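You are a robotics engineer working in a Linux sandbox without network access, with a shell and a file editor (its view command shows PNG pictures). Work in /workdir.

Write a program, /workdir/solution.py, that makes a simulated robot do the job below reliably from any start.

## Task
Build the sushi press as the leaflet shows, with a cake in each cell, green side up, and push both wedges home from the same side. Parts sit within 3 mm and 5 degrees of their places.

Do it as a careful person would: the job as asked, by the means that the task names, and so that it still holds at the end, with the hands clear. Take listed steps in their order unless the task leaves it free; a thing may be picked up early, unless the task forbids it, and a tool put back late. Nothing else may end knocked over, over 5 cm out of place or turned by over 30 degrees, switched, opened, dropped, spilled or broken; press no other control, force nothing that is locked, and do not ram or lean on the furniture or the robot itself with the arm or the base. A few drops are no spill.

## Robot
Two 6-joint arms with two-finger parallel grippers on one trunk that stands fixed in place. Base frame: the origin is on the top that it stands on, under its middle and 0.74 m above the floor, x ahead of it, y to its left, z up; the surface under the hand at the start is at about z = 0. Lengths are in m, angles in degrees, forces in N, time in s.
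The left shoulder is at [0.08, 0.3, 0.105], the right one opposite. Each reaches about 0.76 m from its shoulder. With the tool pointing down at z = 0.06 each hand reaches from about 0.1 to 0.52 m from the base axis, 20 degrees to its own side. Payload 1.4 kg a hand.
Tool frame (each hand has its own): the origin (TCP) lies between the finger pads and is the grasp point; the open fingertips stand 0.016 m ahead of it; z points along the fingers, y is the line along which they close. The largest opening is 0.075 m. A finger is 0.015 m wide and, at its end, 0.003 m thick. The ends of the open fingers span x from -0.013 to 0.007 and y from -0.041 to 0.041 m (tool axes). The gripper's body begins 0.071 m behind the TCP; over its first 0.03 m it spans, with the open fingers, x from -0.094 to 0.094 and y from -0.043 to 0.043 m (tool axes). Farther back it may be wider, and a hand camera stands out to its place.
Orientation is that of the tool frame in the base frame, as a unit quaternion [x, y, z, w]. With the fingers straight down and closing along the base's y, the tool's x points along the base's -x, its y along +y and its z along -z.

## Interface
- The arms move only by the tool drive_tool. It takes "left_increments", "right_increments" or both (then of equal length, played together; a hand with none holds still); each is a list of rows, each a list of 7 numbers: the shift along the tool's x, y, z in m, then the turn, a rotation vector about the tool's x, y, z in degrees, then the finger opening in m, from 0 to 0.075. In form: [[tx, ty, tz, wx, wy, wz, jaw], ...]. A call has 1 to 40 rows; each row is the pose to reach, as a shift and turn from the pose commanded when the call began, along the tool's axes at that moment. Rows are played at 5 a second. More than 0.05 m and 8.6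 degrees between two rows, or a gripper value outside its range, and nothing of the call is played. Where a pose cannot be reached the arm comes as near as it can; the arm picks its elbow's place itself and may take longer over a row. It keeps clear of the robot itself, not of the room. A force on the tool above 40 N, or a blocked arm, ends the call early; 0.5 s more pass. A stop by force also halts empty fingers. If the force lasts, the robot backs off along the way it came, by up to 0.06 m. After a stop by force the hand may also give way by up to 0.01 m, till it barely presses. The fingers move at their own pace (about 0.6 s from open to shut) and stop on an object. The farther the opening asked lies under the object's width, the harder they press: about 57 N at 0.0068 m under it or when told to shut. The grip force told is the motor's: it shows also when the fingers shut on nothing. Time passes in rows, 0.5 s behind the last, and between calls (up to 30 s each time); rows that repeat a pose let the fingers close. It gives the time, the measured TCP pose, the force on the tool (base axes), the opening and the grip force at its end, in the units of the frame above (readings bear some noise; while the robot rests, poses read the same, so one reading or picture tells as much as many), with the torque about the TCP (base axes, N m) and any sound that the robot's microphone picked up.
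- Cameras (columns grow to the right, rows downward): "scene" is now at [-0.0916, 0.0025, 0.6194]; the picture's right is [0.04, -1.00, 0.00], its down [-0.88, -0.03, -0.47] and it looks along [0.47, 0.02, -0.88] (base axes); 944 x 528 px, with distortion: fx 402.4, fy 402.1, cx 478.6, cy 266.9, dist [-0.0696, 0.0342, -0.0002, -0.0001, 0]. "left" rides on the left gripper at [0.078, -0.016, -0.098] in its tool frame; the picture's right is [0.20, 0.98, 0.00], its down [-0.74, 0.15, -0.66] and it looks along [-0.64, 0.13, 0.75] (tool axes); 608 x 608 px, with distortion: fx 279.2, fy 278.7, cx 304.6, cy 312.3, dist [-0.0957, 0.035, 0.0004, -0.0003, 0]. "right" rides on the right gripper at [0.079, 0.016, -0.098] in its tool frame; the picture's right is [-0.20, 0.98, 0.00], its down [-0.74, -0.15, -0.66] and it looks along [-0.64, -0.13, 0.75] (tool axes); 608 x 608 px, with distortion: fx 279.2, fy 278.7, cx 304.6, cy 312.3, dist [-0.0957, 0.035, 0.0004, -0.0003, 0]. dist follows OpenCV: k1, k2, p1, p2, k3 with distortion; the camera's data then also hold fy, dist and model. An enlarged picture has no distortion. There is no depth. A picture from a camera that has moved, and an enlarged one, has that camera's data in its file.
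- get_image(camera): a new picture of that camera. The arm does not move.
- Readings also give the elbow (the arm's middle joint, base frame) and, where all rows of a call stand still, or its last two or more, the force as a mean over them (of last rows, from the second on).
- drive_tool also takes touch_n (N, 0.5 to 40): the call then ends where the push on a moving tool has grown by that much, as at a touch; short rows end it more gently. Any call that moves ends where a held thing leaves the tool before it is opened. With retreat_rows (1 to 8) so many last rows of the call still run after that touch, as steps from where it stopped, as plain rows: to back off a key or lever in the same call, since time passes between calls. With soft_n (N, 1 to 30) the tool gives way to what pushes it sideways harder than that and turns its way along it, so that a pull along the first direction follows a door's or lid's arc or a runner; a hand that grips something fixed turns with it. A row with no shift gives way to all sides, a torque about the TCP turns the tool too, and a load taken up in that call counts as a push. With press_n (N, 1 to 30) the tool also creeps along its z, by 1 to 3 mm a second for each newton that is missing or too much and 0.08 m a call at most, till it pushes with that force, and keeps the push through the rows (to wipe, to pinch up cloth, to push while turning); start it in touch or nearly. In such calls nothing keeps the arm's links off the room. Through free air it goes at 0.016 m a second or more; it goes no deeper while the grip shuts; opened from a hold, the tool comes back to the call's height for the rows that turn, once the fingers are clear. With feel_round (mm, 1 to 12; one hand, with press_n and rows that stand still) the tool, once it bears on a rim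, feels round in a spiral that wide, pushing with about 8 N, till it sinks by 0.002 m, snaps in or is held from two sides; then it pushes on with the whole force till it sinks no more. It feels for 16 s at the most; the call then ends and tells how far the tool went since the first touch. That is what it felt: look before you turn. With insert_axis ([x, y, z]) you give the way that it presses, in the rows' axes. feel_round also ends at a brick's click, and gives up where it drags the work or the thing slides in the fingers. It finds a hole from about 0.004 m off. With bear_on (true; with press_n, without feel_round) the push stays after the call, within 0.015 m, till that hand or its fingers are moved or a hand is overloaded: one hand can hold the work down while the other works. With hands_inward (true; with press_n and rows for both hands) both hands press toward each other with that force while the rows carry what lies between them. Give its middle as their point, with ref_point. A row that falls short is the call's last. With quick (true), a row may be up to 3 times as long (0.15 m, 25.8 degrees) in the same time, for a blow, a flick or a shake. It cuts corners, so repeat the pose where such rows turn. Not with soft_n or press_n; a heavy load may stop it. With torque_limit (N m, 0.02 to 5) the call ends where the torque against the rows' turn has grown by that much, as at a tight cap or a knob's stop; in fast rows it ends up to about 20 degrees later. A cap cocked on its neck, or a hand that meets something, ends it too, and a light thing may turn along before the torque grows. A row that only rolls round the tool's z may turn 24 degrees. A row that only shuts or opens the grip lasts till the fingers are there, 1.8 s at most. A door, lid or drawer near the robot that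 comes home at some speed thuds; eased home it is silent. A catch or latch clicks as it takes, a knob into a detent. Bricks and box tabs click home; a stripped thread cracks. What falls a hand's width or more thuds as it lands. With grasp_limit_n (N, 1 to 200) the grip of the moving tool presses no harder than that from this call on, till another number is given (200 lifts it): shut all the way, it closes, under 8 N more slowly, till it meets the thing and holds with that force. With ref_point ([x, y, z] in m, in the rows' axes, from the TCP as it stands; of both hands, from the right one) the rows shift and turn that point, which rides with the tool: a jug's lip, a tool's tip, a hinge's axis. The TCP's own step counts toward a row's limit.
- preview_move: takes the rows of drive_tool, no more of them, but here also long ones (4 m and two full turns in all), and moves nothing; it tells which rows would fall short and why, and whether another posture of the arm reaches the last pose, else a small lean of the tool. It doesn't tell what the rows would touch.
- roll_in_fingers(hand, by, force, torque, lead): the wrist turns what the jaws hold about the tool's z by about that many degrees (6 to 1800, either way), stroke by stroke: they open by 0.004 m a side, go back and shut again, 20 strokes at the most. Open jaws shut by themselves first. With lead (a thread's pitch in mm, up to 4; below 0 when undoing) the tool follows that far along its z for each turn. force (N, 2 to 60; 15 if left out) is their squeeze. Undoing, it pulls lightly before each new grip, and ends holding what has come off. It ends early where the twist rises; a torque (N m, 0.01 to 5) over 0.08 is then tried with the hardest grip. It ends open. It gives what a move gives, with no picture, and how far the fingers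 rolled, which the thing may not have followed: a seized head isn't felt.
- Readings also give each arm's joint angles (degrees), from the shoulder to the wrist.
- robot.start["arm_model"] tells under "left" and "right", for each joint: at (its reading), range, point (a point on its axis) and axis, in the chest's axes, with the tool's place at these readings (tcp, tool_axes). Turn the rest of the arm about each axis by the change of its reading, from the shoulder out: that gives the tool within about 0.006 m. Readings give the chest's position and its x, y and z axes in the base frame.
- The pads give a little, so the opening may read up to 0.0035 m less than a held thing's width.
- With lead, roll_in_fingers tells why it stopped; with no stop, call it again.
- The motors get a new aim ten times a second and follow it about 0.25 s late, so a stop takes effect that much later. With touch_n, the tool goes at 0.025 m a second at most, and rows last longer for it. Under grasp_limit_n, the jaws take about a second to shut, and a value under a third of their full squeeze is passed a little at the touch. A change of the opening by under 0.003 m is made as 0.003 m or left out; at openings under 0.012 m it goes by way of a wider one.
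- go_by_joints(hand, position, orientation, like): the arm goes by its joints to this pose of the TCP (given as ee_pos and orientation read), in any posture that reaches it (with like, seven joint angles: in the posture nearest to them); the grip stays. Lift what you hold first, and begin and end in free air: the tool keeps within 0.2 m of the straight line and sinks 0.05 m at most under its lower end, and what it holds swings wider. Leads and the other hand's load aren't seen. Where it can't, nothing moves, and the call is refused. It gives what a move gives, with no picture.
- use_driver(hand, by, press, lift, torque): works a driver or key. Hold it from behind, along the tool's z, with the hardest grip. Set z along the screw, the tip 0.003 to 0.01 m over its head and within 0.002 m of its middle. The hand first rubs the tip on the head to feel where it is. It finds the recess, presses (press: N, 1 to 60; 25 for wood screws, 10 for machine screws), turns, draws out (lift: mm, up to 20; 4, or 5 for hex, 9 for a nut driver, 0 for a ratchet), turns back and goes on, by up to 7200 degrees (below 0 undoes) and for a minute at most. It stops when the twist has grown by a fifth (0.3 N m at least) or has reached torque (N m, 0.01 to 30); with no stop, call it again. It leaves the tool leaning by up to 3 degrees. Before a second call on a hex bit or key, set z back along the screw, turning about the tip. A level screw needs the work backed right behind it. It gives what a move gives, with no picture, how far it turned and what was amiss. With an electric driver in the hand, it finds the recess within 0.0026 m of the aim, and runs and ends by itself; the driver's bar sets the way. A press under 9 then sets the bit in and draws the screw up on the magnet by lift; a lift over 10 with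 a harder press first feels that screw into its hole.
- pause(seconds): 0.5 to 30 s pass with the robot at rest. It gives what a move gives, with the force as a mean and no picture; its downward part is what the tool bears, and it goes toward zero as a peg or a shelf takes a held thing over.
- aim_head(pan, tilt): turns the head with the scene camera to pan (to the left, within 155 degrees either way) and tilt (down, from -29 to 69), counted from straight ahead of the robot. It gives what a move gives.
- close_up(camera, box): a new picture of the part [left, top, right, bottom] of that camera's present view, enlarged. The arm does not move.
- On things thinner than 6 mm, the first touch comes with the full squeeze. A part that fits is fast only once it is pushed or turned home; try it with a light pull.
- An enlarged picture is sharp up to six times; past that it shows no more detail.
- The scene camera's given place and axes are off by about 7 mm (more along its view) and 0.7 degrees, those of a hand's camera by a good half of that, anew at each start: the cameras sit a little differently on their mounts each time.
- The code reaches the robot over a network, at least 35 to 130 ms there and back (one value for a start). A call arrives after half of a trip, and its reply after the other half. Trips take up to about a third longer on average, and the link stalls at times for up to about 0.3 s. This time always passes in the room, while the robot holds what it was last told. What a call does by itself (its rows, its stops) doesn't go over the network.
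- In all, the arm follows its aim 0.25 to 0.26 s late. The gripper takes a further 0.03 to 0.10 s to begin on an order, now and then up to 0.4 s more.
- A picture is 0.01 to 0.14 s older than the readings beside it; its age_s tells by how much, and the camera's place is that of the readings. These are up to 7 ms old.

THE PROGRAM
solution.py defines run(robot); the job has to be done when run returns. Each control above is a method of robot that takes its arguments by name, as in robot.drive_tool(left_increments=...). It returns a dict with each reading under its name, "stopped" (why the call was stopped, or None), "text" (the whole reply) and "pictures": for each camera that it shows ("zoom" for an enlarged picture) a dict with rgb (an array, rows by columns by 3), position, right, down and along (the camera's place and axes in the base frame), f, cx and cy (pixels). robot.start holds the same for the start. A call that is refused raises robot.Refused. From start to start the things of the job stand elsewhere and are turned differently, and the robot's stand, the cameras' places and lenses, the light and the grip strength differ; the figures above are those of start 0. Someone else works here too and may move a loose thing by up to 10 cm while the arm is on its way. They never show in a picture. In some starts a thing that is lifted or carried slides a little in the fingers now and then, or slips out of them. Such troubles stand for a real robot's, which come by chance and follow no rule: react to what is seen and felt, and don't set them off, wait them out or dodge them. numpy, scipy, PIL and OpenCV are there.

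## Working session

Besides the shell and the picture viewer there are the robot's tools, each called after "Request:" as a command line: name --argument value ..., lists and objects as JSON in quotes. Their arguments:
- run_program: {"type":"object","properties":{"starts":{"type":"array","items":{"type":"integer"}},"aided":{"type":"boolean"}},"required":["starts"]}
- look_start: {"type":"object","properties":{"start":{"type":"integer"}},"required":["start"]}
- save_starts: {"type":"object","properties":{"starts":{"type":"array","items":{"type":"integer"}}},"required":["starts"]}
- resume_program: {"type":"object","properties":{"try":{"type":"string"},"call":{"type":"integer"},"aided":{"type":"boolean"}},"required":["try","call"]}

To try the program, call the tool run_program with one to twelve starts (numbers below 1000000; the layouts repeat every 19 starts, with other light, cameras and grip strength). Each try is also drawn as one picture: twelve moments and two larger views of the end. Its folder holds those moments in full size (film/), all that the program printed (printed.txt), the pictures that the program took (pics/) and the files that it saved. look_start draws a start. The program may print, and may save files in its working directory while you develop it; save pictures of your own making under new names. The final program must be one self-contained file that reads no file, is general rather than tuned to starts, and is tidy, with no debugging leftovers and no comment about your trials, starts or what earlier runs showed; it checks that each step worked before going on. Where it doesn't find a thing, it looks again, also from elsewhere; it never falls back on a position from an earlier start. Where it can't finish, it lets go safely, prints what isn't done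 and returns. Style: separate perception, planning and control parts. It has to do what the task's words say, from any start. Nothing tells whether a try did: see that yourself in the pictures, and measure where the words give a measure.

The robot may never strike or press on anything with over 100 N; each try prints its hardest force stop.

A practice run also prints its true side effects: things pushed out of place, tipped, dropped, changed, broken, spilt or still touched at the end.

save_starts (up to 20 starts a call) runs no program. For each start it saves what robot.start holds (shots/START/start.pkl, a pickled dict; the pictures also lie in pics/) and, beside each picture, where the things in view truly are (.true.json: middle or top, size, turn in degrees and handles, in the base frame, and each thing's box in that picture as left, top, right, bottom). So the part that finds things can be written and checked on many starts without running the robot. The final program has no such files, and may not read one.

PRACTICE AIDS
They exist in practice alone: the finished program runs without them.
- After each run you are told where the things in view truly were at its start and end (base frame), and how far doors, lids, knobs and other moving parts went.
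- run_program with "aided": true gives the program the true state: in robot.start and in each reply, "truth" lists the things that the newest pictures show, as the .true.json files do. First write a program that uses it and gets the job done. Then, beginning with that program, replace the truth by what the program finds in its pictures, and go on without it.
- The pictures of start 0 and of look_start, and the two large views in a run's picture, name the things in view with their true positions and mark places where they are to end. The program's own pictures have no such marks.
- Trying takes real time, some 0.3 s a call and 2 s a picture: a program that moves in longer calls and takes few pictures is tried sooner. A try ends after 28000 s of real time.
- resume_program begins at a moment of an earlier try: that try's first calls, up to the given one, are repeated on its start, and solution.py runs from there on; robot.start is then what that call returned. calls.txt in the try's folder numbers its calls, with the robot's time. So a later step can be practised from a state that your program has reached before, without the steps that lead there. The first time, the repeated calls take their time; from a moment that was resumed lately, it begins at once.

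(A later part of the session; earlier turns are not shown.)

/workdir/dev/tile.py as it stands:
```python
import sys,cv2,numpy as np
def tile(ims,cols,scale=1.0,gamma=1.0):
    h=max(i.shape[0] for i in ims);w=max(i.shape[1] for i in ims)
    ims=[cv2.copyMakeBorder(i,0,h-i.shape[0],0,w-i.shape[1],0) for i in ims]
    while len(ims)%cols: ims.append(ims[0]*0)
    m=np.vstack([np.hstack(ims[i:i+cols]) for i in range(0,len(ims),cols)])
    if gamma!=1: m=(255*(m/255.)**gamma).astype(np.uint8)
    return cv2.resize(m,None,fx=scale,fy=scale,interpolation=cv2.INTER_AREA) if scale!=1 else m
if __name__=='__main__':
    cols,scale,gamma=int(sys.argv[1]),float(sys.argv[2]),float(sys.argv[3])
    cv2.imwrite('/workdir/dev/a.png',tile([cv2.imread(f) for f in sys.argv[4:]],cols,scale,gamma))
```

```bash
cd /workdir && cat src/54_routes.py dev/tail.py dev/show.sh dev/off.py
```

```text
# ======================================================================================
# Planning: the route of a part into its slot
# ======================================================================================
PARKED = {side: np.array([115 * s, 5, 5, 75, 0, 0]) * DEG for side, s in zip(SIDES, (1, -1))}
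TIGHTEST, STEEPEST, FIRST_LIFT, RELAY_PRICE = 0.8 * MM, 62 * DEG, 15 * MM, 4.0
TAKING_CLEARANCES = (1.3, 2.5, 4, 6, 9, 13)
HAND_CORNERS = np.vstack([FINGERS[1].corners, FINGERS[-1].corners, PALM.corners, [(0.1, 0, -0.1)]])


def arm_nodes(calibration, q, jaw):
    links = calibration.links(q)
    return [Node(links[k], shape) for k, shape in LINKS.items()] + hand_nodes(links[-1], jaw, calibration.mount())


def tightness(gap):
    return 3 * max(0.0, 1 - gap / (6 * MM)) ** 2 if gap >= TIGHTEST else math.inf


def hand_bottom(T):
    return (T[..., 2, :3] @ HAND_CORNERS.T).min(-1) + T[..., 2, 3]


def strain(calibration, poses, *shifts):
    """A price for tool poses, and the same shifted, by their lean and how near they bring the joints to their ends."""
    lean = np.arccos(np.clip(-poses[:, 2, 2], -1, 1))
    price, upright = np.full(len(poses), np.inf), lean < STEEPEST
    margin = np.min([joint_margin(calibration.rough_joints(pose(offset) @ poses[upright]))
                     for offset in (np.zeros(3),) + shifts], axis=0)
    price[upright] = np.where(margin > 2.5 * DEG, np.maximum(10 * DEG - margin, 0) / (4 * DEG), np.inf)
    return price + (lean / (50 * DEG)) ** 2


def finite_order(prices):
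    order = np.argsort(prices, kind='stable')
    return order[np.isfinite(prices[order])]


class Visit:
    """A stop of a hand at a part: the part's pose, the jaws' opening, and the shift that takes the open hand clear."""

    def __init__(self, side, grip, part, jaw, away, cost):
        self.side, self.grip, self.part, self.jaw, self.away, self.cost = side, grip, part, jaw, away, cost
        self.T, self.drop = part @ grip.T, None


class Router:
    """Chooses the arm and the grip that bring one part into a slot, if need be by way of a rest on the table."""

    def __init__(self, world, calibrations, body, slot):
        self.world, self.calibrations, self.body, self.slot = world, calibrations, body, slot
        self.grips, self.grip_poses = grips_of(body.kind)
        self.grip_costs = np.array([grip.cost for grip in self.grips])
        for T in body.failed_grips:
            self.grip_costs += 3 * np.exp(-np.linalg.norm((self.grip_poses - T) @ PAD[:, 3], axis=1) / (12 * MM))
        self.spaces = {side: Space(world.obstacles(without=body) + arm_nodes(calibrations[other], PARKED[other], WIDEST))
                       for side, other in (SIDES, SIDES[::-1])}
        self.way = world.base.T[:3, :3] @ slot.way
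        self.seat_strains = {side: np.min([strain(calibrations[side], T @ self.grip_poses, (slot.clear - slot.drops[0]) * self.way)
                                           for T in slot.poses(world.base, slot.drops[0])], axis=0) for side in SIDES}
        self.seats, self.onwards = {}, {}

    def visit(self, side, grip, part, clearances, care=0.4):
        """The best way for the open hand to and from a part; None if there is none. Care weighs the gap to the part."""
        calibration, T, options = self.calibrations[side], part @ grip.T, []
        q = calibration.rough_joints(T)
        for clearance in clearances:
            jaw = min(grip.width + 2 * clearance * MM, WIDEST)
            own = grip.own_gap(jaw, calibration.mount())
            if own < TIGHTEST:
                continue
            mover = Mover(calibration, self.spaces[side], jaw)
            gap = mover.gap(q)
            if gap < TIGHTEST:
                break
            options.append((care * tightness(own) + tightness(gap) - 0.01 * clearance, care * tightness(own), gap, mover))
            if own > 8 * MM:
                break
        if not options:
            return None
        _, price, gap, mover = min(options, key=lambda option: option[0])
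        height = max(apply(part, self.body.shape.corners)[:, 2].max() - hand_bottom(T) + 12 * MM, 25 * MM)
        best = None
        for away in (height * Z, min(height / -T[2, 2], 70 * MM) * -T[:3, 2]):
            least = min([gap] + [mover.gap(calibration.rough_joints(moved(T, share * away))) for share in (1, 0.6, 0.3)])
            if price + tightness(least) < (best.cost - 0.2 if best else math.inf):
                best = Visit(side, grip, part, mover.jaw, away, price + tightness(least))
            if least > gap - 0.5 * MM:
                break
        return best

    def take(self, side, grip, part):
        return self.visit(side, grip, part, TAKING_CLEARANCES, 1.0)

    def seat(self, side, grip):
        """The best way to let the part go in its slot, priced with the arm's strain; None if there is none."""
        if (side, grip) not in self.seats:
            calibration, slot, best = self.calibrations[side], self.slot, None
            shut = Mover(calibration, self.spaces[side], grip.width)
            for drop in slot.drops:
                for part in slot.poses(self.world.base, drop):
                    T, out = part @ grip.T, (slot.clear - drop) * self.way
                    price = strain(calibration, T[None], out)[0] + (drop - slot.drops[0]) / (5 * MM)
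                    visit = price < (best.cost if best else math.inf) and self.visit(side, grip, part, (1.8, 3, 5))
                    if visit:
                        coming = min(shut.gap(calibration.rough_joints(moved(T, share * out))) for share in (1, 0.5))
                        visit.cost, visit.drop = visit.cost + price + tightness(coming + 1 * MM), drop
                        best = visit if visit.cost < (best.cost if best else math.inf) else best
            self.seats[side, grip] = best
        return self.seats[side, grip]

    def take_strains(self, side, part):
        poses = part @ self.grip_poses
        above = hand_bottom(poses) > apply(part, self.body.shape.corners)[:, 2].min()
        return np.where(above, strain(self.calibrations[side], poses, FIRST_LIFT * Z) + self.grip_costs, np.inf)

    def direct(self, part, patience=60):
        """The price and the first visit of the best route with no rest between."""
        rough = np.array([self.take_strains(side, part) for side in SIDES])
        total = rough + [self.seat_strains[side] for side in SIDES]
        best, chosen = math.inf, None
        for k, i in zip(*np.unravel_index(finite_order(total.ravel()), total.shape)):
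            if total[k, i] > best - 0.5 or patience < 0:
                break
            patience -= 1 if chosen else 0.1
            take = self.take(SIDES[k], self.grips[i], part)
            seat = take and total[k, i] + take.cost < best and self.seat(SIDES[k], self.grips[i])
            if seat and rough[k, i] + take.cost + seat.cost < best:
                best, chosen = rough[k, i] + take.cost + seat.cost, take
        return best, chosen

    def _room(self, points):
        """How far points are from everything on the table."""
        cell, corner = 5 * MM, self.world.zone()[:, 0]
        free = np.zeros(np.ceil(np.ptp(self.world.zone(), axis=1) / cell).astype(int), np.uint8)
        free[1:-1, 1:-1] = 1
        feet = [Node(pose(foot), LINKS[0]) for foot in ARM_FOOT.values()]
        for node in self.world.obstacles(without=self.body)[1:] + feet:
            for solid in node.shape.solids:
                outline = np.round((apply(node.T, solid.corners)[:, :2] - corner) / cell).astype(np.int32)
                cv2.fillConvexPoly(free, cv2.convexHull(np.ascontiguousarray(outline[:, ::-1])), 0)
        cells = np.clip(np.round((points[..., :2] - corner) / cell).astype(int), 0, np.array(free.shape) - 1)
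        return cv2.distanceTransform(free, cv2.DIST_L2, 3)[cells[..., 0], cells[..., 1]] * cell

    def relays(self):
        """Poses in which the part could rest on the bare table, their prices, and a guess at the price from there on."""
        shape, (low, high) = self.body.shape, self.world.zone()[1]
        spots = [(x, y, 0) for x in np.arange(0.09, 0.5, 0.035) for y in np.arange(low + 0.12, high - 0.1, 0.05)]
        places = np.array([pose(spot) @ turn(Z, yaw) for spot in spots for yaw in np.arange(0, 360, 30) * DEG])
        poses, prices, onwards = [], [], []
        for rest, turns in RESTS[self.body.kind]:
            T = lying(self.body.kind, rest)
            size = np.ptp(apply(T, shape.corners), axis=0)
            outline = apply(T, shape.face_points[:60]) @ np.swapaxes(places[:, :3, :3], 1, 2) + places[:, None, :3, 3]
            room = self._room(outline).min(1)
            here, room = places[room > 18 * MM] @ T, room[room > 18 * MM]
            onward = self._onward_guess(T, here)
            remote = np.linalg.norm(here[:, :2, 3] - (0.19, self.world.home[1] / 2), axis=1)
            stranded = 16 + 10 * turns + 15 * remote
            for flip in symmetries(self.body.kind):
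                poses.append(here @ flip)
                prices.append(RELAY_PRICE + 0.25 * size[2] / size[:2].min() + 2 * np.maximum(1 - room / (45 * MM), 0) + 3 * remote)
                onwards.append(np.minimum(onward, stranded))
        poses, prices = np.concatenate(poses), np.concatenate(prices)
        for T in self.body.rested:
            alike = np.abs((poses[:, :3, :3] * T[:3, :3]).sum(1)).min(1) > math.cos(40 * DEG)
            prices = prices + 8 * (alike & (np.linalg.norm(poses[:, :3, 3] - T[:3, 3], axis=1) < 0.08))
        return poses, prices, np.concatenate(onwards)

    def _onward_guess(self, rest, parts):
        """For parts that all lie as `rest` does: the price of the direct route, were nothing in the way of taking them."""
        held, guess = rest @ self.grip_poses, np.full(len(parts), np.inf)
        usable = (hand_bottom(held) > 1.5 * MM) & (-held[:, 2, 2] > math.cos(STEEPEST))
        for side in SIDES:
            served = set()
            for i in finite_order(np.where(usable, self.grip_costs + self.seat_strains[side], np.inf))[:150]:
                grip = self.grips[i]
                if grip.attitude not in served and self.seat(side, grip):
                    served.add(grip.attitude)
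                    price = grip.cost + self.seat(side, grip).cost
                    guess = np.minimum(guess, price + strain(self.calibrations[side], parts @ grip.T, 30 * MM * Z))
        return guess

    def relay_guesses(self, side, grip):
        poses, prices, onwards = self.relays
        usable = np.nonzero(poses[:, 2, :3] @ grip.T[:3, 2] < -math.cos(STEEPEST))[0]
        tools, guesses = poses[usable] @ grip.T, np.full(len(poses), np.inf)
        guesses[usable] = np.where(hand_bottom(tools) > TIGHTEST, strain(self.calibrations[side], tools, 30 * MM * Z), np.inf)
        return guesses + prices + onwards

    def relay(self, side, grip, patience=8):
        """The price from here on and the visit that sets the held part down best."""
        poses, _, onwards = self.relays
        guesses, best, chosen = self.relay_guesses(side, grip), math.inf, None
        for j in finite_order(guesses):
            if guesses[j] > best - 1.5 or patience < 0:
                break
            patience -= 1 if chosen else 0.2
            put = self.visit(side, grip, poses[j], (1.8, 3, 5, 8))
            if put:
                if j not in self.onwards:
                    self.onwards[j] = min(self.direct(poses[j], 10)[0], onwards[j] + 5)
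                price = guesses[j] - onwards[j] + put.cost + self.onwards[j]
                if price < best:
                    best, chosen = price, put
        return best, chosen

    def by_relay(self):
        """The price and the first visit of the best route that has a rest between."""
        options, best, chosen = [], math.inf, None
        for side in SIDES:
            rough, served = self.take_strains(side, self.body.T), {}
            for i in finite_order(rough)[:400]:
                grip = self.grips[i]
                known = served.get(grip.attitude, (math.inf,))[0]
                take = rough[i] < known - 0.5 and self.take(side, grip, self.body.T)
                if take and rough[i] + take.cost < known:
                    served[grip.attitude] = rough[i] + take.cost, take
            options += [(price + self.relay_guesses(side, take.grip).min(initial=math.inf), price, take)
                        for price, take in served.values()]
        for guess, price, take in sorted(options, key=lambda option: option[0])[:5]:
            if guess < best - 1.5:
                total = price + self.relay(take.side, take.grip)[0]
                best, chosen = (total, take) if total < best else (best, chosen)
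        return best, chosen

    def improvise(self):
        """For a part that no listed grip takes well: varies the grips, skewing them too, till one has room."""
        rng, part, ranked = np.random.default_rng(0), self.body.T, []
        upright = [grip for grip in self.grips if (part @ grip.T)[2, 2] < -0.45]
        for scale, count in ((1.7, 1500), (1, 250), (0.7, 200), (0.5, 200), (0.3, 150), (0.2, 150)):
            parents = [(side, grip) for _, side, grip in ranked[:12]] or list(itertools.product(SIDES, upright))
            for i in rng.integers(len(parents), size=count):
                side, grip = parents[i][0], parents[i][1].varied(rng, scale)
                ranked.append((self._shortfall(side, grip), side, grip))
            ranked.sort(key=lambda entry: entry[0])
        takes = [(price, self.take(side, grip, part)) for price, side, grip in ranked[:30] if price < math.inf]
        return min(((price + take.cost, take) for price, take in takes if take), key=lambda t: t[0], default=(0, None))[1]

    def _shortfall(self, side, grip):
        """The price of taking the part with a grip, which goes on rising where the hand would collide."""
        calibration, T = self.calibrations[side], self.body.T @ grip.T
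        price = grip.cost + strain(calibration, T[None], 2 * FIRST_LIFT * Z)[0]
        for clearance in TAKING_CLEARANCES if price < math.inf else ():
            jaw = min(grip.width + 2 * clearance * MM, WIDEST)
            if grip.own_gap(jaw, calibration.mount()) > 2 * MM:
                gap = Mover(calibration, self.spaces[side], jaw).gap(calibration.rough_joints(T))
                return price + 2 * tightness(max(gap, TIGHTEST)) + max(TIGHTEST - gap, 0) / (0.4 * MM)
        return math.inf

    def guess(self):
        """A quick guess at the price of the route."""
        return min([3 * RELAY_PRICE] + [(self.take_strains(side, self.body.T) + self.seat_strains[side]).min() for side in SIDES])

    def next_visit(self, side, grip):
        """Where the held part goes: into the slot or, if that is too hard with this grip, onto the table."""
        seat = self.seat(side, grip)
        if seat and seat.cost < 2.5 * RELAY_PRICE:
            return seat
        price, put = self.relay(side, grip)
        return seat if seat and seat.cost < price else put


def choose_part(world, calibrations, slot):
    """The router of the loose part that is best for the slot, and the visit that takes it; None if none can be taken."""
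    bodies = [body for body in world.loose() if body.kind == slot.kind]
    slots = [slot] + [s for s in world.slots if s.kind == slot.kind and s is not slot and not s.body]
    routers = [[Router(world, calibrations, body, s) for s in slots] for body in bodies]
    guesses = [[router.guess() for router in row] for row in routers]
    order = sorted(itertools.permutations(range(len(bodies))), key=lambda p: sum(guesses[i][k] for k, i in enumerate(p)))
    for router in dict.fromkeys(routers[p[0]][0] for p in order if p):
        price, visit = router.direct(router.body.T)
        if price > 2.5 * RELAY_PRICE:
            price, visit = min((price, visit), router.by_relay(), key=lambda route: route[0])
        if visit is None or visit.cost > 3.5:
            rival = router.improvise()
            visit = rival if rival and (visit is None or rival.cost < visit.cost - 1) else visit
        if visit:
            return router, visit
    return None


# ---------------- dev harness ----------------
import pickle,time,traceback,sys,os
np.set_printoptions(precision=1,suppress=True,linewidth=200)
_log=open('dev.txt','w'); _t0=time.time(); _n=[0]; _job=[None]; _truth=[[]]; _pic=[0]
_NAMES={'sushi press base':'base','long mould wall':'long wall','thick end wall':'end wall','thin divider':'divider','knotweed sushi cake':'cake','pressing lid':'lid','cross bar':'bar','wedge':'wedge','sushi mould board':'mould board','sushi cake board':'cake board'}
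def L(*a):
    print('%4.0f %4.0f #%d'%(time.time()-_t0,_job[0].rig.readings.get('time_s',0) if _job[0] else 0,_n[0]),*a,file=_log,flush=True)
def _tw(T): return to_twist(T)/np.r_[[MM]*3,[DEG]*3]
class _Robot:
    def __init__(s,r):
        s.r=r; s.start=r.start; s.Refused=r.Refused; s.f=None if os.environ.get('REPLAY') else open('calls.pkl','wb'); s.save('start',{},r.start); _truth[0]=r.start.get('truth',[])
    def save(s,name,kw,rep):
        if s.f is None: return
        rep=dict(rep); rep['pictures']={k:dict(p,rgb=cv2.imencode('.png',np.ascontiguousarray(p['rgb']),[cv2.IMWRITE_PNG_COMPRESSION,1])[1]) for k,p in (rep.get('pictures') or {}).items()}
        pickle.dump((name,kw,rep),s.f); s.f.flush()
    def __getattr__(s,name):
        def f(**kw):
            rep=getattr(s.r,name)(**kw); _n[0]+=1; s.save(name,kw,rep)
            if rep.get('truth'): _truth[0]=rep['truth']
            if name=='drive_tool':
                side='left' if 'left_increments' in kw else 'right'
                snd=[l for l in rep.get('text','').split('\n') if 'sound' in l.lower() or 'heard' in l.lower()]
                if rep['stopped'] or snd or 'touch_n' in kw or 'short' in rep.get('text',''): L('      drive',side,len(kw[side+'_increments']),np.array(kw[side+'_increments'][-1][:3])/MM,{k:v for k,v in kw.items() if 'incr' not in k},'F',np.array(rep[side+'_contact_force']),'w %.1f'%(rep[side+'_gripper_width']/MM),(rep['stopped'] or '')[:70],snd or '','SHORT' if 'short' in rep.get('text','') else '')
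            return rep
        return f
def _err(b):
    ts=[t for t in _truth[0] if _NAMES.get(t['name'])==b.kind]
    if not ts: return ''
    t=min(ts,key=lambda t:np.linalg.norm(b.middle()-t['centre']))
    return 'err %s yaw %.0f/%.0f tilt %.0f/%.0f'%((b.middle()-t['centre'])/MM,math.atan2(b.T[1,0],b.T[0,0])/DEG,t['yaw'],math.acos(min(1,b.T[2,2]))/DEG,t['tilt'])
def _draw(views,bodies,tag):
    for view in views:
        im=np.ascontiguousarray((255*(view.rgb[...,::-1]/255)**.75).astype(np.uint8))
        for b in bodies:
            if not view.shows(b): continue
            t=Trace(view,b,_job[0].world.bodies,most=500)
            for u in view.project(apply(b.T,t.points)): cv2.circle(im,tuple(np.round(u*16).astype(int)),12,(255,0,0) if b.carrier is not view.camera else (0,0,255),-1,cv2.LINE_AA,4)
        cv2.putText(im,'%d %s'%(_n[0],tag),(4,16),0,.55,(0,255,255),2)
        os.makedirs('ov',exist_ok=True); _pic[0]+=1; cv2.imwrite('ov/%03d_%03d_%s.jpg'%(_n[0],_pic[0],tag),im)
def _wrap(cls,name,after=None,before=None):
    f=getattr(cls,name)
    def g(s,*a,**k):
        c=before(s,*a,**k) if before else None
        r=f(s,*a,**k)
        if after: after(s,r,c,*a,**k)
        return r
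    setattr(cls,name,g)
_last=[None]; _views=[]
_locate=locate
def locate(*a,**k):
    r=_locate(*a,**k); _last[0]='%.2f/%d'%r[:2]; return r
_wrap(Eyes,'hand_view',lambda s,r,c,*a,**k:_views.append(r) or _views.__delitem__(slice(0,-5)))
_wrap(Eyes,'scene_view',lambda s,r,c,*a,**k:_views.append(r) or _views.__delitem__(slice(0,-5)))
def _a(s,r,c,arm,views,without=None):
    L('    press',arm.side,r,_last[0],'cam moved',_tw(inverse(c)@arm.camera.T),'mount',arm.calibration.state[12:15]/MM,'sd',np.sqrt(np.diag(arm.calibration.covariance)[12:15])/MM)
    if without is None: _draw(views,s.world.bodies,'press')
_wrap(Eyes,'fit_press',_a,lambda s,arm,*a,**k:arm.camera.T)
def _a(s,r,c,arm,view):
    P=inverse(arm.tool()@PAD); L('    held',r,_last[0],'moved',_tw(P@arm.held.T@inverse(P@c)),'w %.1f'%(arm.width()/MM),_err(arm.held))
    if sys._getframe(2).f_code.co_name!='look_at_held' or not r: _draw([view],[arm.held],'held')
_wrap(Eyes,'fit_held',_a,lambda s,arm,view:arm.held.T)
def _a(s,r,c,arm,body):
    L('    loose',body.kind,r,_last[0],'moved',_tw(inverse(c[0])@body.T),'cam',_tw(inverse(c[1])@arm.camera.T),_err(body)); _draw(_views[-1:],s.world.bodies,'loose')
_wrap(Eyes,'fit_loose',_a,lambda s,arm,body:(body.T,arm.camera.T))
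def _a(s,r,c,arm,slot,fall):
    o,a=slot.offset(s.world.base,slot.body); L('    seated',r,_last[0],o/MM,'%.1f deg'%(a/DEG),_err(slot.body)); _draw(_views[-1:],s.world.bodies,'seated')
_wrap(Eyes,'fit_seated',_a)
_wrap(Eyes,'check_press',lambda s,r,c,*a:L('    check',r,_last[0],_tw(inverse(c)@s.world.base.T)),lambda s,*a:s.world.base.T)
def _a(s,r,c,*a):
    L('  survey: missing',s.world.missing(COUNTS),'cam',_tw(inverse(s.scene_prior.mean)@s.scene.T))
    for b in s.world.bodies: L('      %-11s q%.2f'%(b.kind,b.quality),b.middle()/MM,'tilt %.0f'%(math.acos(min(1,b.T[2,2]))/DEG),_err(b))
    _draw(_views[-5:],s.world.bodies,'survey')
_wrap(Eyes,'survey',_a)
_wrap(Eyes,'search_missing',lambda s,r,c,arm:(L('    sweep missing',s.world.missing(RESTS)),_draw([r],s.world.bodies,'sweep')))
_wrap(Eyes,'find_again',lambda s,r,c,arm,b:(L('    find again',b in s.world.bodies,b.middle()/MM,_err(b)),_draw(_views[-1:],s.world.bodies,'again')))
def _v(v): return v and '%s w%.0f tilt %.0f %s jaw %.0f g%.1f c%.1f drop %s at %s'%(v.side,v.grip.width/MM,math.acos(min(1,-v.T[2,2]))/DEG,'cam-low' if v.T[2,0]<-.1 else 'cam-high' if v.T[2,0]>.1 else '',v.jaw/MM,getattr(v.grip,'cost',0),v.cost,v.drop,v.T[:3,3]/MM)
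_choose=choose_part
def choose_part(w,c,slot):
    r=_choose(w,c,slot); L('PICK',slot.name,r and _v(r[1]),r and (r[1].grip.askew/DEG if r[1].grip.askew.any() else '')); return r
_wrap(Router,'next_visit',lambda s,r,c,*a:L('PUT',_v(r)))
_wrap(Arm,'feel_to',lambda s,r,c,T,f:L('    feel_to left %.1f'%(r/MM),(s.tool()[:3,3]-T[:3,3])/MM,'%.1f deg'%(distance(s.tool(),T)[1]/DEG)))
_wrap(Arm,'set_jaw',lambda s,r,c,jaw,**k:k and L('    shut',k,'w %.1f'%(s.width()/MM),'N',s.rig.readings[s.side+'_gripper_force']))
_wrap(Job,'__init__',lambda s,r,c,*a:_job.__setitem__(0,s))
import io
class _P(pickle.Pickler):
    def persistent_id(s,o):
        if isinstance(o,Shape): return next(k for k,v in SHAPES.items() if v is o)
        if isinstance(o,_Robot): return '@robot'
        if isinstance(o,type) and globals().get(o.__name__) is o: return '@'+o.__name__
        if isinstance(o,np.ndarray) and o.dtype==np.uint8 and o.ndim==3: return ('rgb',o.shape)
def _unsnap(data,robot):
    class U(pickle.Unpickler):
        def persistent_load(s,k):
            return np.broadcast_to(np.uint8(0),k[1]) if isinstance(k,tuple) else robot if k=='@robot' else globals()[k[1:]] if k[0]=='@' else SHAPES[k]
    return U(io.BytesIO(data)).load()
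def _snap(tag,*extra):
    b=io.BytesIO(); _P(b).dump((_job[0],extra,_truth[0]))
    with open('snaps.pkl','ab') as f: pickle.dump((_n[0],tag,b.getvalue()),f)
def _snaps(d):
    f=open(d+'/snaps.pkl','rb'); out=[]
    while True:
        try: out.append(pickle.load(f))
        except EOFError: return out
_SNAP=[True]
for _name in ('fit_loose','find_again','fit_seated','fit_held','fit_press'):
    _wrap(Eyes,_name,None,lambda s,arm,*a,_name=_name,**k:_SNAP[0] and _snap(_name,arm,*[x for x in a if not isinstance(x,(View,list))]))
for _name in ('pick','put'):
    _wrap(Job,_name,None,lambda s,*a,_name=_name:_SNAP[0] and _snap(_name,*a))
_print=print
def print(*a,**k):
    _print(*a,**k)
    if not k: L('!!',*a)
_run=run; _Job=Job
def run(robot):
    global Job
    robot=_Robot(robot)
    if robot.start['time_s']>0:
        d,n=open('/workdir/dev/resume.txt').read().split(); _n[0]=int(n)
        job,extra,_=_unsnap([x for x in _snaps(d) if x[0]==int(n)][-1][2],robot); _job[0]=job
        Job.__new__=lambda c,*a:job; Job.__init__=lambda s,r:None; Job.prepare=lambda s:None
        if os.path.exists('/workdir/dev/patch.py'): 
            g=dict(globals(),job=job,extra=extra); exec(open('/workdir/dev/patch.py').read(),g)
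            if g.get('STOP'): return
    try: _run(robot)
    except Exception: print(traceback.format_exc()[-1500:])
    L('end')
#!/bin/bash
# compact view of a run's log: show.sh run [from-call] [to-call]
f=$(ls -d /workdir/runs/$1*|head -1)/dev.txt; [ -n "$4" ] && f=$(ls -d /workdir/runs/$1*$4|head -1)/dev.txt
awk -v a=${2:-0} -v b=${3:-99999} '{n=substr($3,2)+0; if(n>=a&&n<=b) print}' $f | grep -vE " q[01]\.[0-9][0-9] " | sed -E "s/^ *[0-9]+ +[0-9]+ //; s/ +/ /g; s/\[ /[/g; s/ \]/]/g; s/\. / /g; s/\.\]/]/g; s/\{'touch_n': ([0-9]+)\.0\}/T\1/; s/ mount .*//; s/-0 /0 /g; s/-0\]/0]/g" | cut -c1-${W:-170}
# offline access to the snapshots of a run with the present code
import sys,os,glob,pickle; sys.path.insert(0,'/workdir')
os.environ['REPLAY']='1'; os.makedirs('/tmp/off',exist_ok=True); os.system('rm -rf /tmp/off/ov'); os.chdir('/tmp/off')
for f in sorted(glob.glob('/workdir/src/*.py'))+['/workdir/dev/tail.py']: exec(compile(open(f).read(),f,'exec'))
from dev.pics import *; from dev.tile import tile
_SNAP[0]=False; _log=sys.stdout
class Fake:
    def __init__(s,calls): s.calls=calls
    def close_up(s,**kw):
        _n[0]+=1; c=s.calls[_n[0]-s.first]; assert c[0]=='close_up',c[0]
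        return dict(c[2],pictures={'zoom':pic(c)})
    class Refused(Exception): pass
def states(run,tags,pick=lambda n:True,start=''):
    d=sorted(glob.glob('/workdir/runs/%s*%s'%(run,start)))[0]; calls=load(run,start); fake=Fake(calls); sn=_snaps(d)
    fake.first=sn[0][0] if calls[0][2]['time_s']>0 else 0
    for n,tag,data in sn:
        if tag in tags.split() and pick(n):
            job,extra,truth=_unsnap(data,fake); _job[0]=job; _truth[0]=truth; _n[0]=n-(tag in('fit_held','fit_press'))
            yield n,tag,job,extra
def show(files,cols=4,scale=.62): cv2.imwrite('/workdir/dev/a.png',tile([cv2.imread(f) for f in files],cols,scale))
```

```bash
cd /workdir && W=200 dev/show.sh 020 277 330; ls runs/020_start1 runs/020_start1/ov | head -80
```

```text
#277 PICK middle cake right w45 tilt 15 cam-low jaw 63 g1.0 c0.0 drop None at [86.8 -149.1 33.2] 
#281 loose cake True 0.73/354 moved [1.1 -0.2 0 -0.3 -0.1 -0.5] cam [-1.1 -1 0.4 -0.1 -0.1 0] err [-0.9 -2.6 0] yaw 127/-53 tilt 0/0
#283 drive right 4 [5.5 -0.2 21.2] {'touch_n': 4.5} F [-0.5 0.3 0.2] w 63.0 
#283 feel_to left 0.3 [-0.2 0.2 0.2] 0.4 deg
#284 drive right 2 [1 -0.1 3.9] {'touch_n': 4.5} F [-0.9 0.6 0.5] w 63.0 
#284 feel_to left 0.6 [0.4 -0.4 0.3] 0.4 deg
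#286 shut {'grasp_limit_n': 2.0} w 41.3 N 1.8
#288 held True 0.62/257 moved [-5.4 -0.6 6.5 -0.2 -3 -0.5] w 41.3 err [5.7 1.6 -5.6] yaw 128/-53 tilt 3/0
#289 check True 0.57/2544 [0 0 0 0 0 0]
#289 PUT right w45 tilt 12 cam-low jaw 55 g0.0 c1.4 drop 0.022 at [317.4 8.8 87.9]
#294 held True 0.64/258 moved [0 0 0 -0.1 0 -0.2] w 41.3 err [6.7 -1.4 -5.5] yaw 90/-90 tilt 0/3
#294 press right True 0.61/577 cam moved [0.3 0.5 -0.1 0.3 0 0.1]
#295 drive right 2 [0.1 -0.2 0.1] T8 F [-0.2 0.4 -1.1] w 41.3 
#295 feel_to left 1.2 [0.7 0 0.9] 0.4 deg
#296 drive right 5 [5.1 -0.1 23.6] {'touch_n': 4.5} F [-0.7 -1.1 -0.3] w 41.3 stopped in row 5 (right hand): the force on the tool changed by as muc 
#297 drive right 2 [1.9 0.1 6] {'touch_n': 4.5} F [-0.5 -0.2 -0.1] w 41.3 stopped in row 2 (right hand): the force on the tool changed by as muc 
#298 drive right 2 [1.2 0.9 3.8] {'touch_n': 4.5} F [-0.1 -0.7 -1.5] w 41.3 stopped in row 2 (right hand): the force on the tool changed by as muc 
#299 drive right 2 [2 1.1 1.1] {'touch_n': 4.5} F [0.5 -0.4 -0.2] w 41.3 
#299 feel_to left 0.7 [0.1 0.2 0.7] 0.4 deg
#302 press right True 0.53/829 cam moved [-0.2 1.2 1.2 0 -0.1 0]
#302 seated False 0.25/301 [1.2 1.4 20.2] 2.4 deg err [-10.1 -1 10] yaw 91/-89 tilt 2/90
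#302 !! The middle cake does not sit in its place.
#302 PICK middle cake right w50 tilt 15 cam-low jaw 62 g1.5 c1.0 drop None at [324.8 17.3 87] 
#305 loose cake False 0.27/236 moved [-4.5 1.6 5.4 2.4 1.2 -0.4] cam [-1.1 0.3 -0.4 0 -0.1 0] err [-11.2 -5.2 15.4] yaw 91/-89 tilt 1/90
#306 find again False [324.8 2.8 68.4] err [-11.2 -5.2 15.4] yaw 91/-89 tilt 1/90
#306 PICK middle cake right w50 tilt 15 cam-low jaw 68 g1.1 c0.0 drop None at [244.5 -387.8 43.1] 
#311 loose cake True 0.84/258 moved [3.1 -0.7 1.2 0.1 0 0.2] cam [0.9 -0.5 2 0.4 -0.1 0] err [1.1 -1.3 0.2] yaw 111/-69 tilt 0/0
#313 drive right 4 [5.5 -0.1 20.3] {'touch_n': 4.5} F [-0.4 -0.3 0.3] w 68.3 
#313 feel_to left 0.5 [0.2 0 0.4] 0.3 deg
#314 drive right 2 [1.1 0 3.9] {'touch_n': 4.5} F [0 -1.1 -0.3] w 68.3 
#314 feel_to left 0.7 [0 0.1 -0.7] 0.3 deg
#316 shut {'grasp_limit_n': 2.0} w 46.9 N 2.0
#317 drive right 3 [-3.8 -0.4 -13.9] {} F [-0.5 -0.6 0.9] w 38.3 stopped in row 3 (right hand): the held thing left the tool; the comma 
#318 held True 0.89/217 moved [2.6 0.2 14 -0.3 -0.6 -0.4] w 38.3 err [1.3 -2.3 -0.9] yaw 112/-69 tilt 1/0
#319 check True 0.55/2129 [0 0 0 0 0 0]
#319 PUT right w50 tilt 14 cam-low jaw 60 g0.0 c0.1 drop 0.016 at [324.5 18.5 93.4]
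#320 !! middle cake: the cake has slipped from the fingers.
#326 check True 0.63/5801 [0 0 0 0 0 0]
#326 survey: missing {'lid': 1, 'cake': 1} cam [0.1 -0.3 -1.7 -0.1 0.3 -0.2]
#329 sweep missing {'cake': 1, 'lid': 1}
runs/020_start1:
calls.pkl
calls.txt
dev.txt
film
film.png
ov
pics
printed.txt
snaps.pkl
solution.py

runs/020_start1/ov:
281_001_loose.jpg
288_002_held.jpg
294_003_held.jpg
294_004_press.jpg
302_005_seated.jpg
305_006_loose.jpg
306_007_again.jpg
311_008_loose.jpg
318_009_held.jpg
326_010_survey.jpg
326_011_survey.jpg
326_012_survey.jpg
326_013_survey.jpg
326_014_survey.jpg
329_015_sweep.jpg
333_016_sweep.jpg
340_017_sweep.jpg
343_018_sweep.jpg
347_019_sweep.jpg
350_020_sweep.jpg
353_021_sweep.jpg
361_022_loose.jpg
368_023_held.jpg
374_024_held.jpg
374_025_press.jpg
379_026_held.jpg
379_027_press.jpg
381_028_held.jpg
381_029_press.jpg
389_030_held.jpg
389_031_press.jpg
395_032_held.jpg
395_033_press.jpg
397_034_held.jpg
397_035_press.jpg
399_036_held.jpg
399_037_press.jpg
405_038_held.jpg
405_039_press.jpg
413_040_survey.jpg
413_041_survey.jpg
413_042_survey.jpg
413_043_survey.jpg
413_044_survey.jpg
420_045_held.jpg
430_046_loose.jpg
437_047_held.jpg
444_048_held.jpg
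444_049_press.jpg
448_050_held.jpg
448_051_press.jpg
452_052_held.jpg
452_053_press.jpg
454_054_held.jpg
454_055_press.jpg
456_056_held.jpg
456_057_press.jpg
458_058_held.jpg
458_059_press.jpg
462_060_held.jpg
462_061_press.jpg
```

```bash
cd /workdir && o=runs/020_start1/ov; python3 dev/tile.py 3 0.8 1 $o/281* $o/288* $o/294_003* $o/294_004* $o/302* $o/318*
```

```text
(no output)
```

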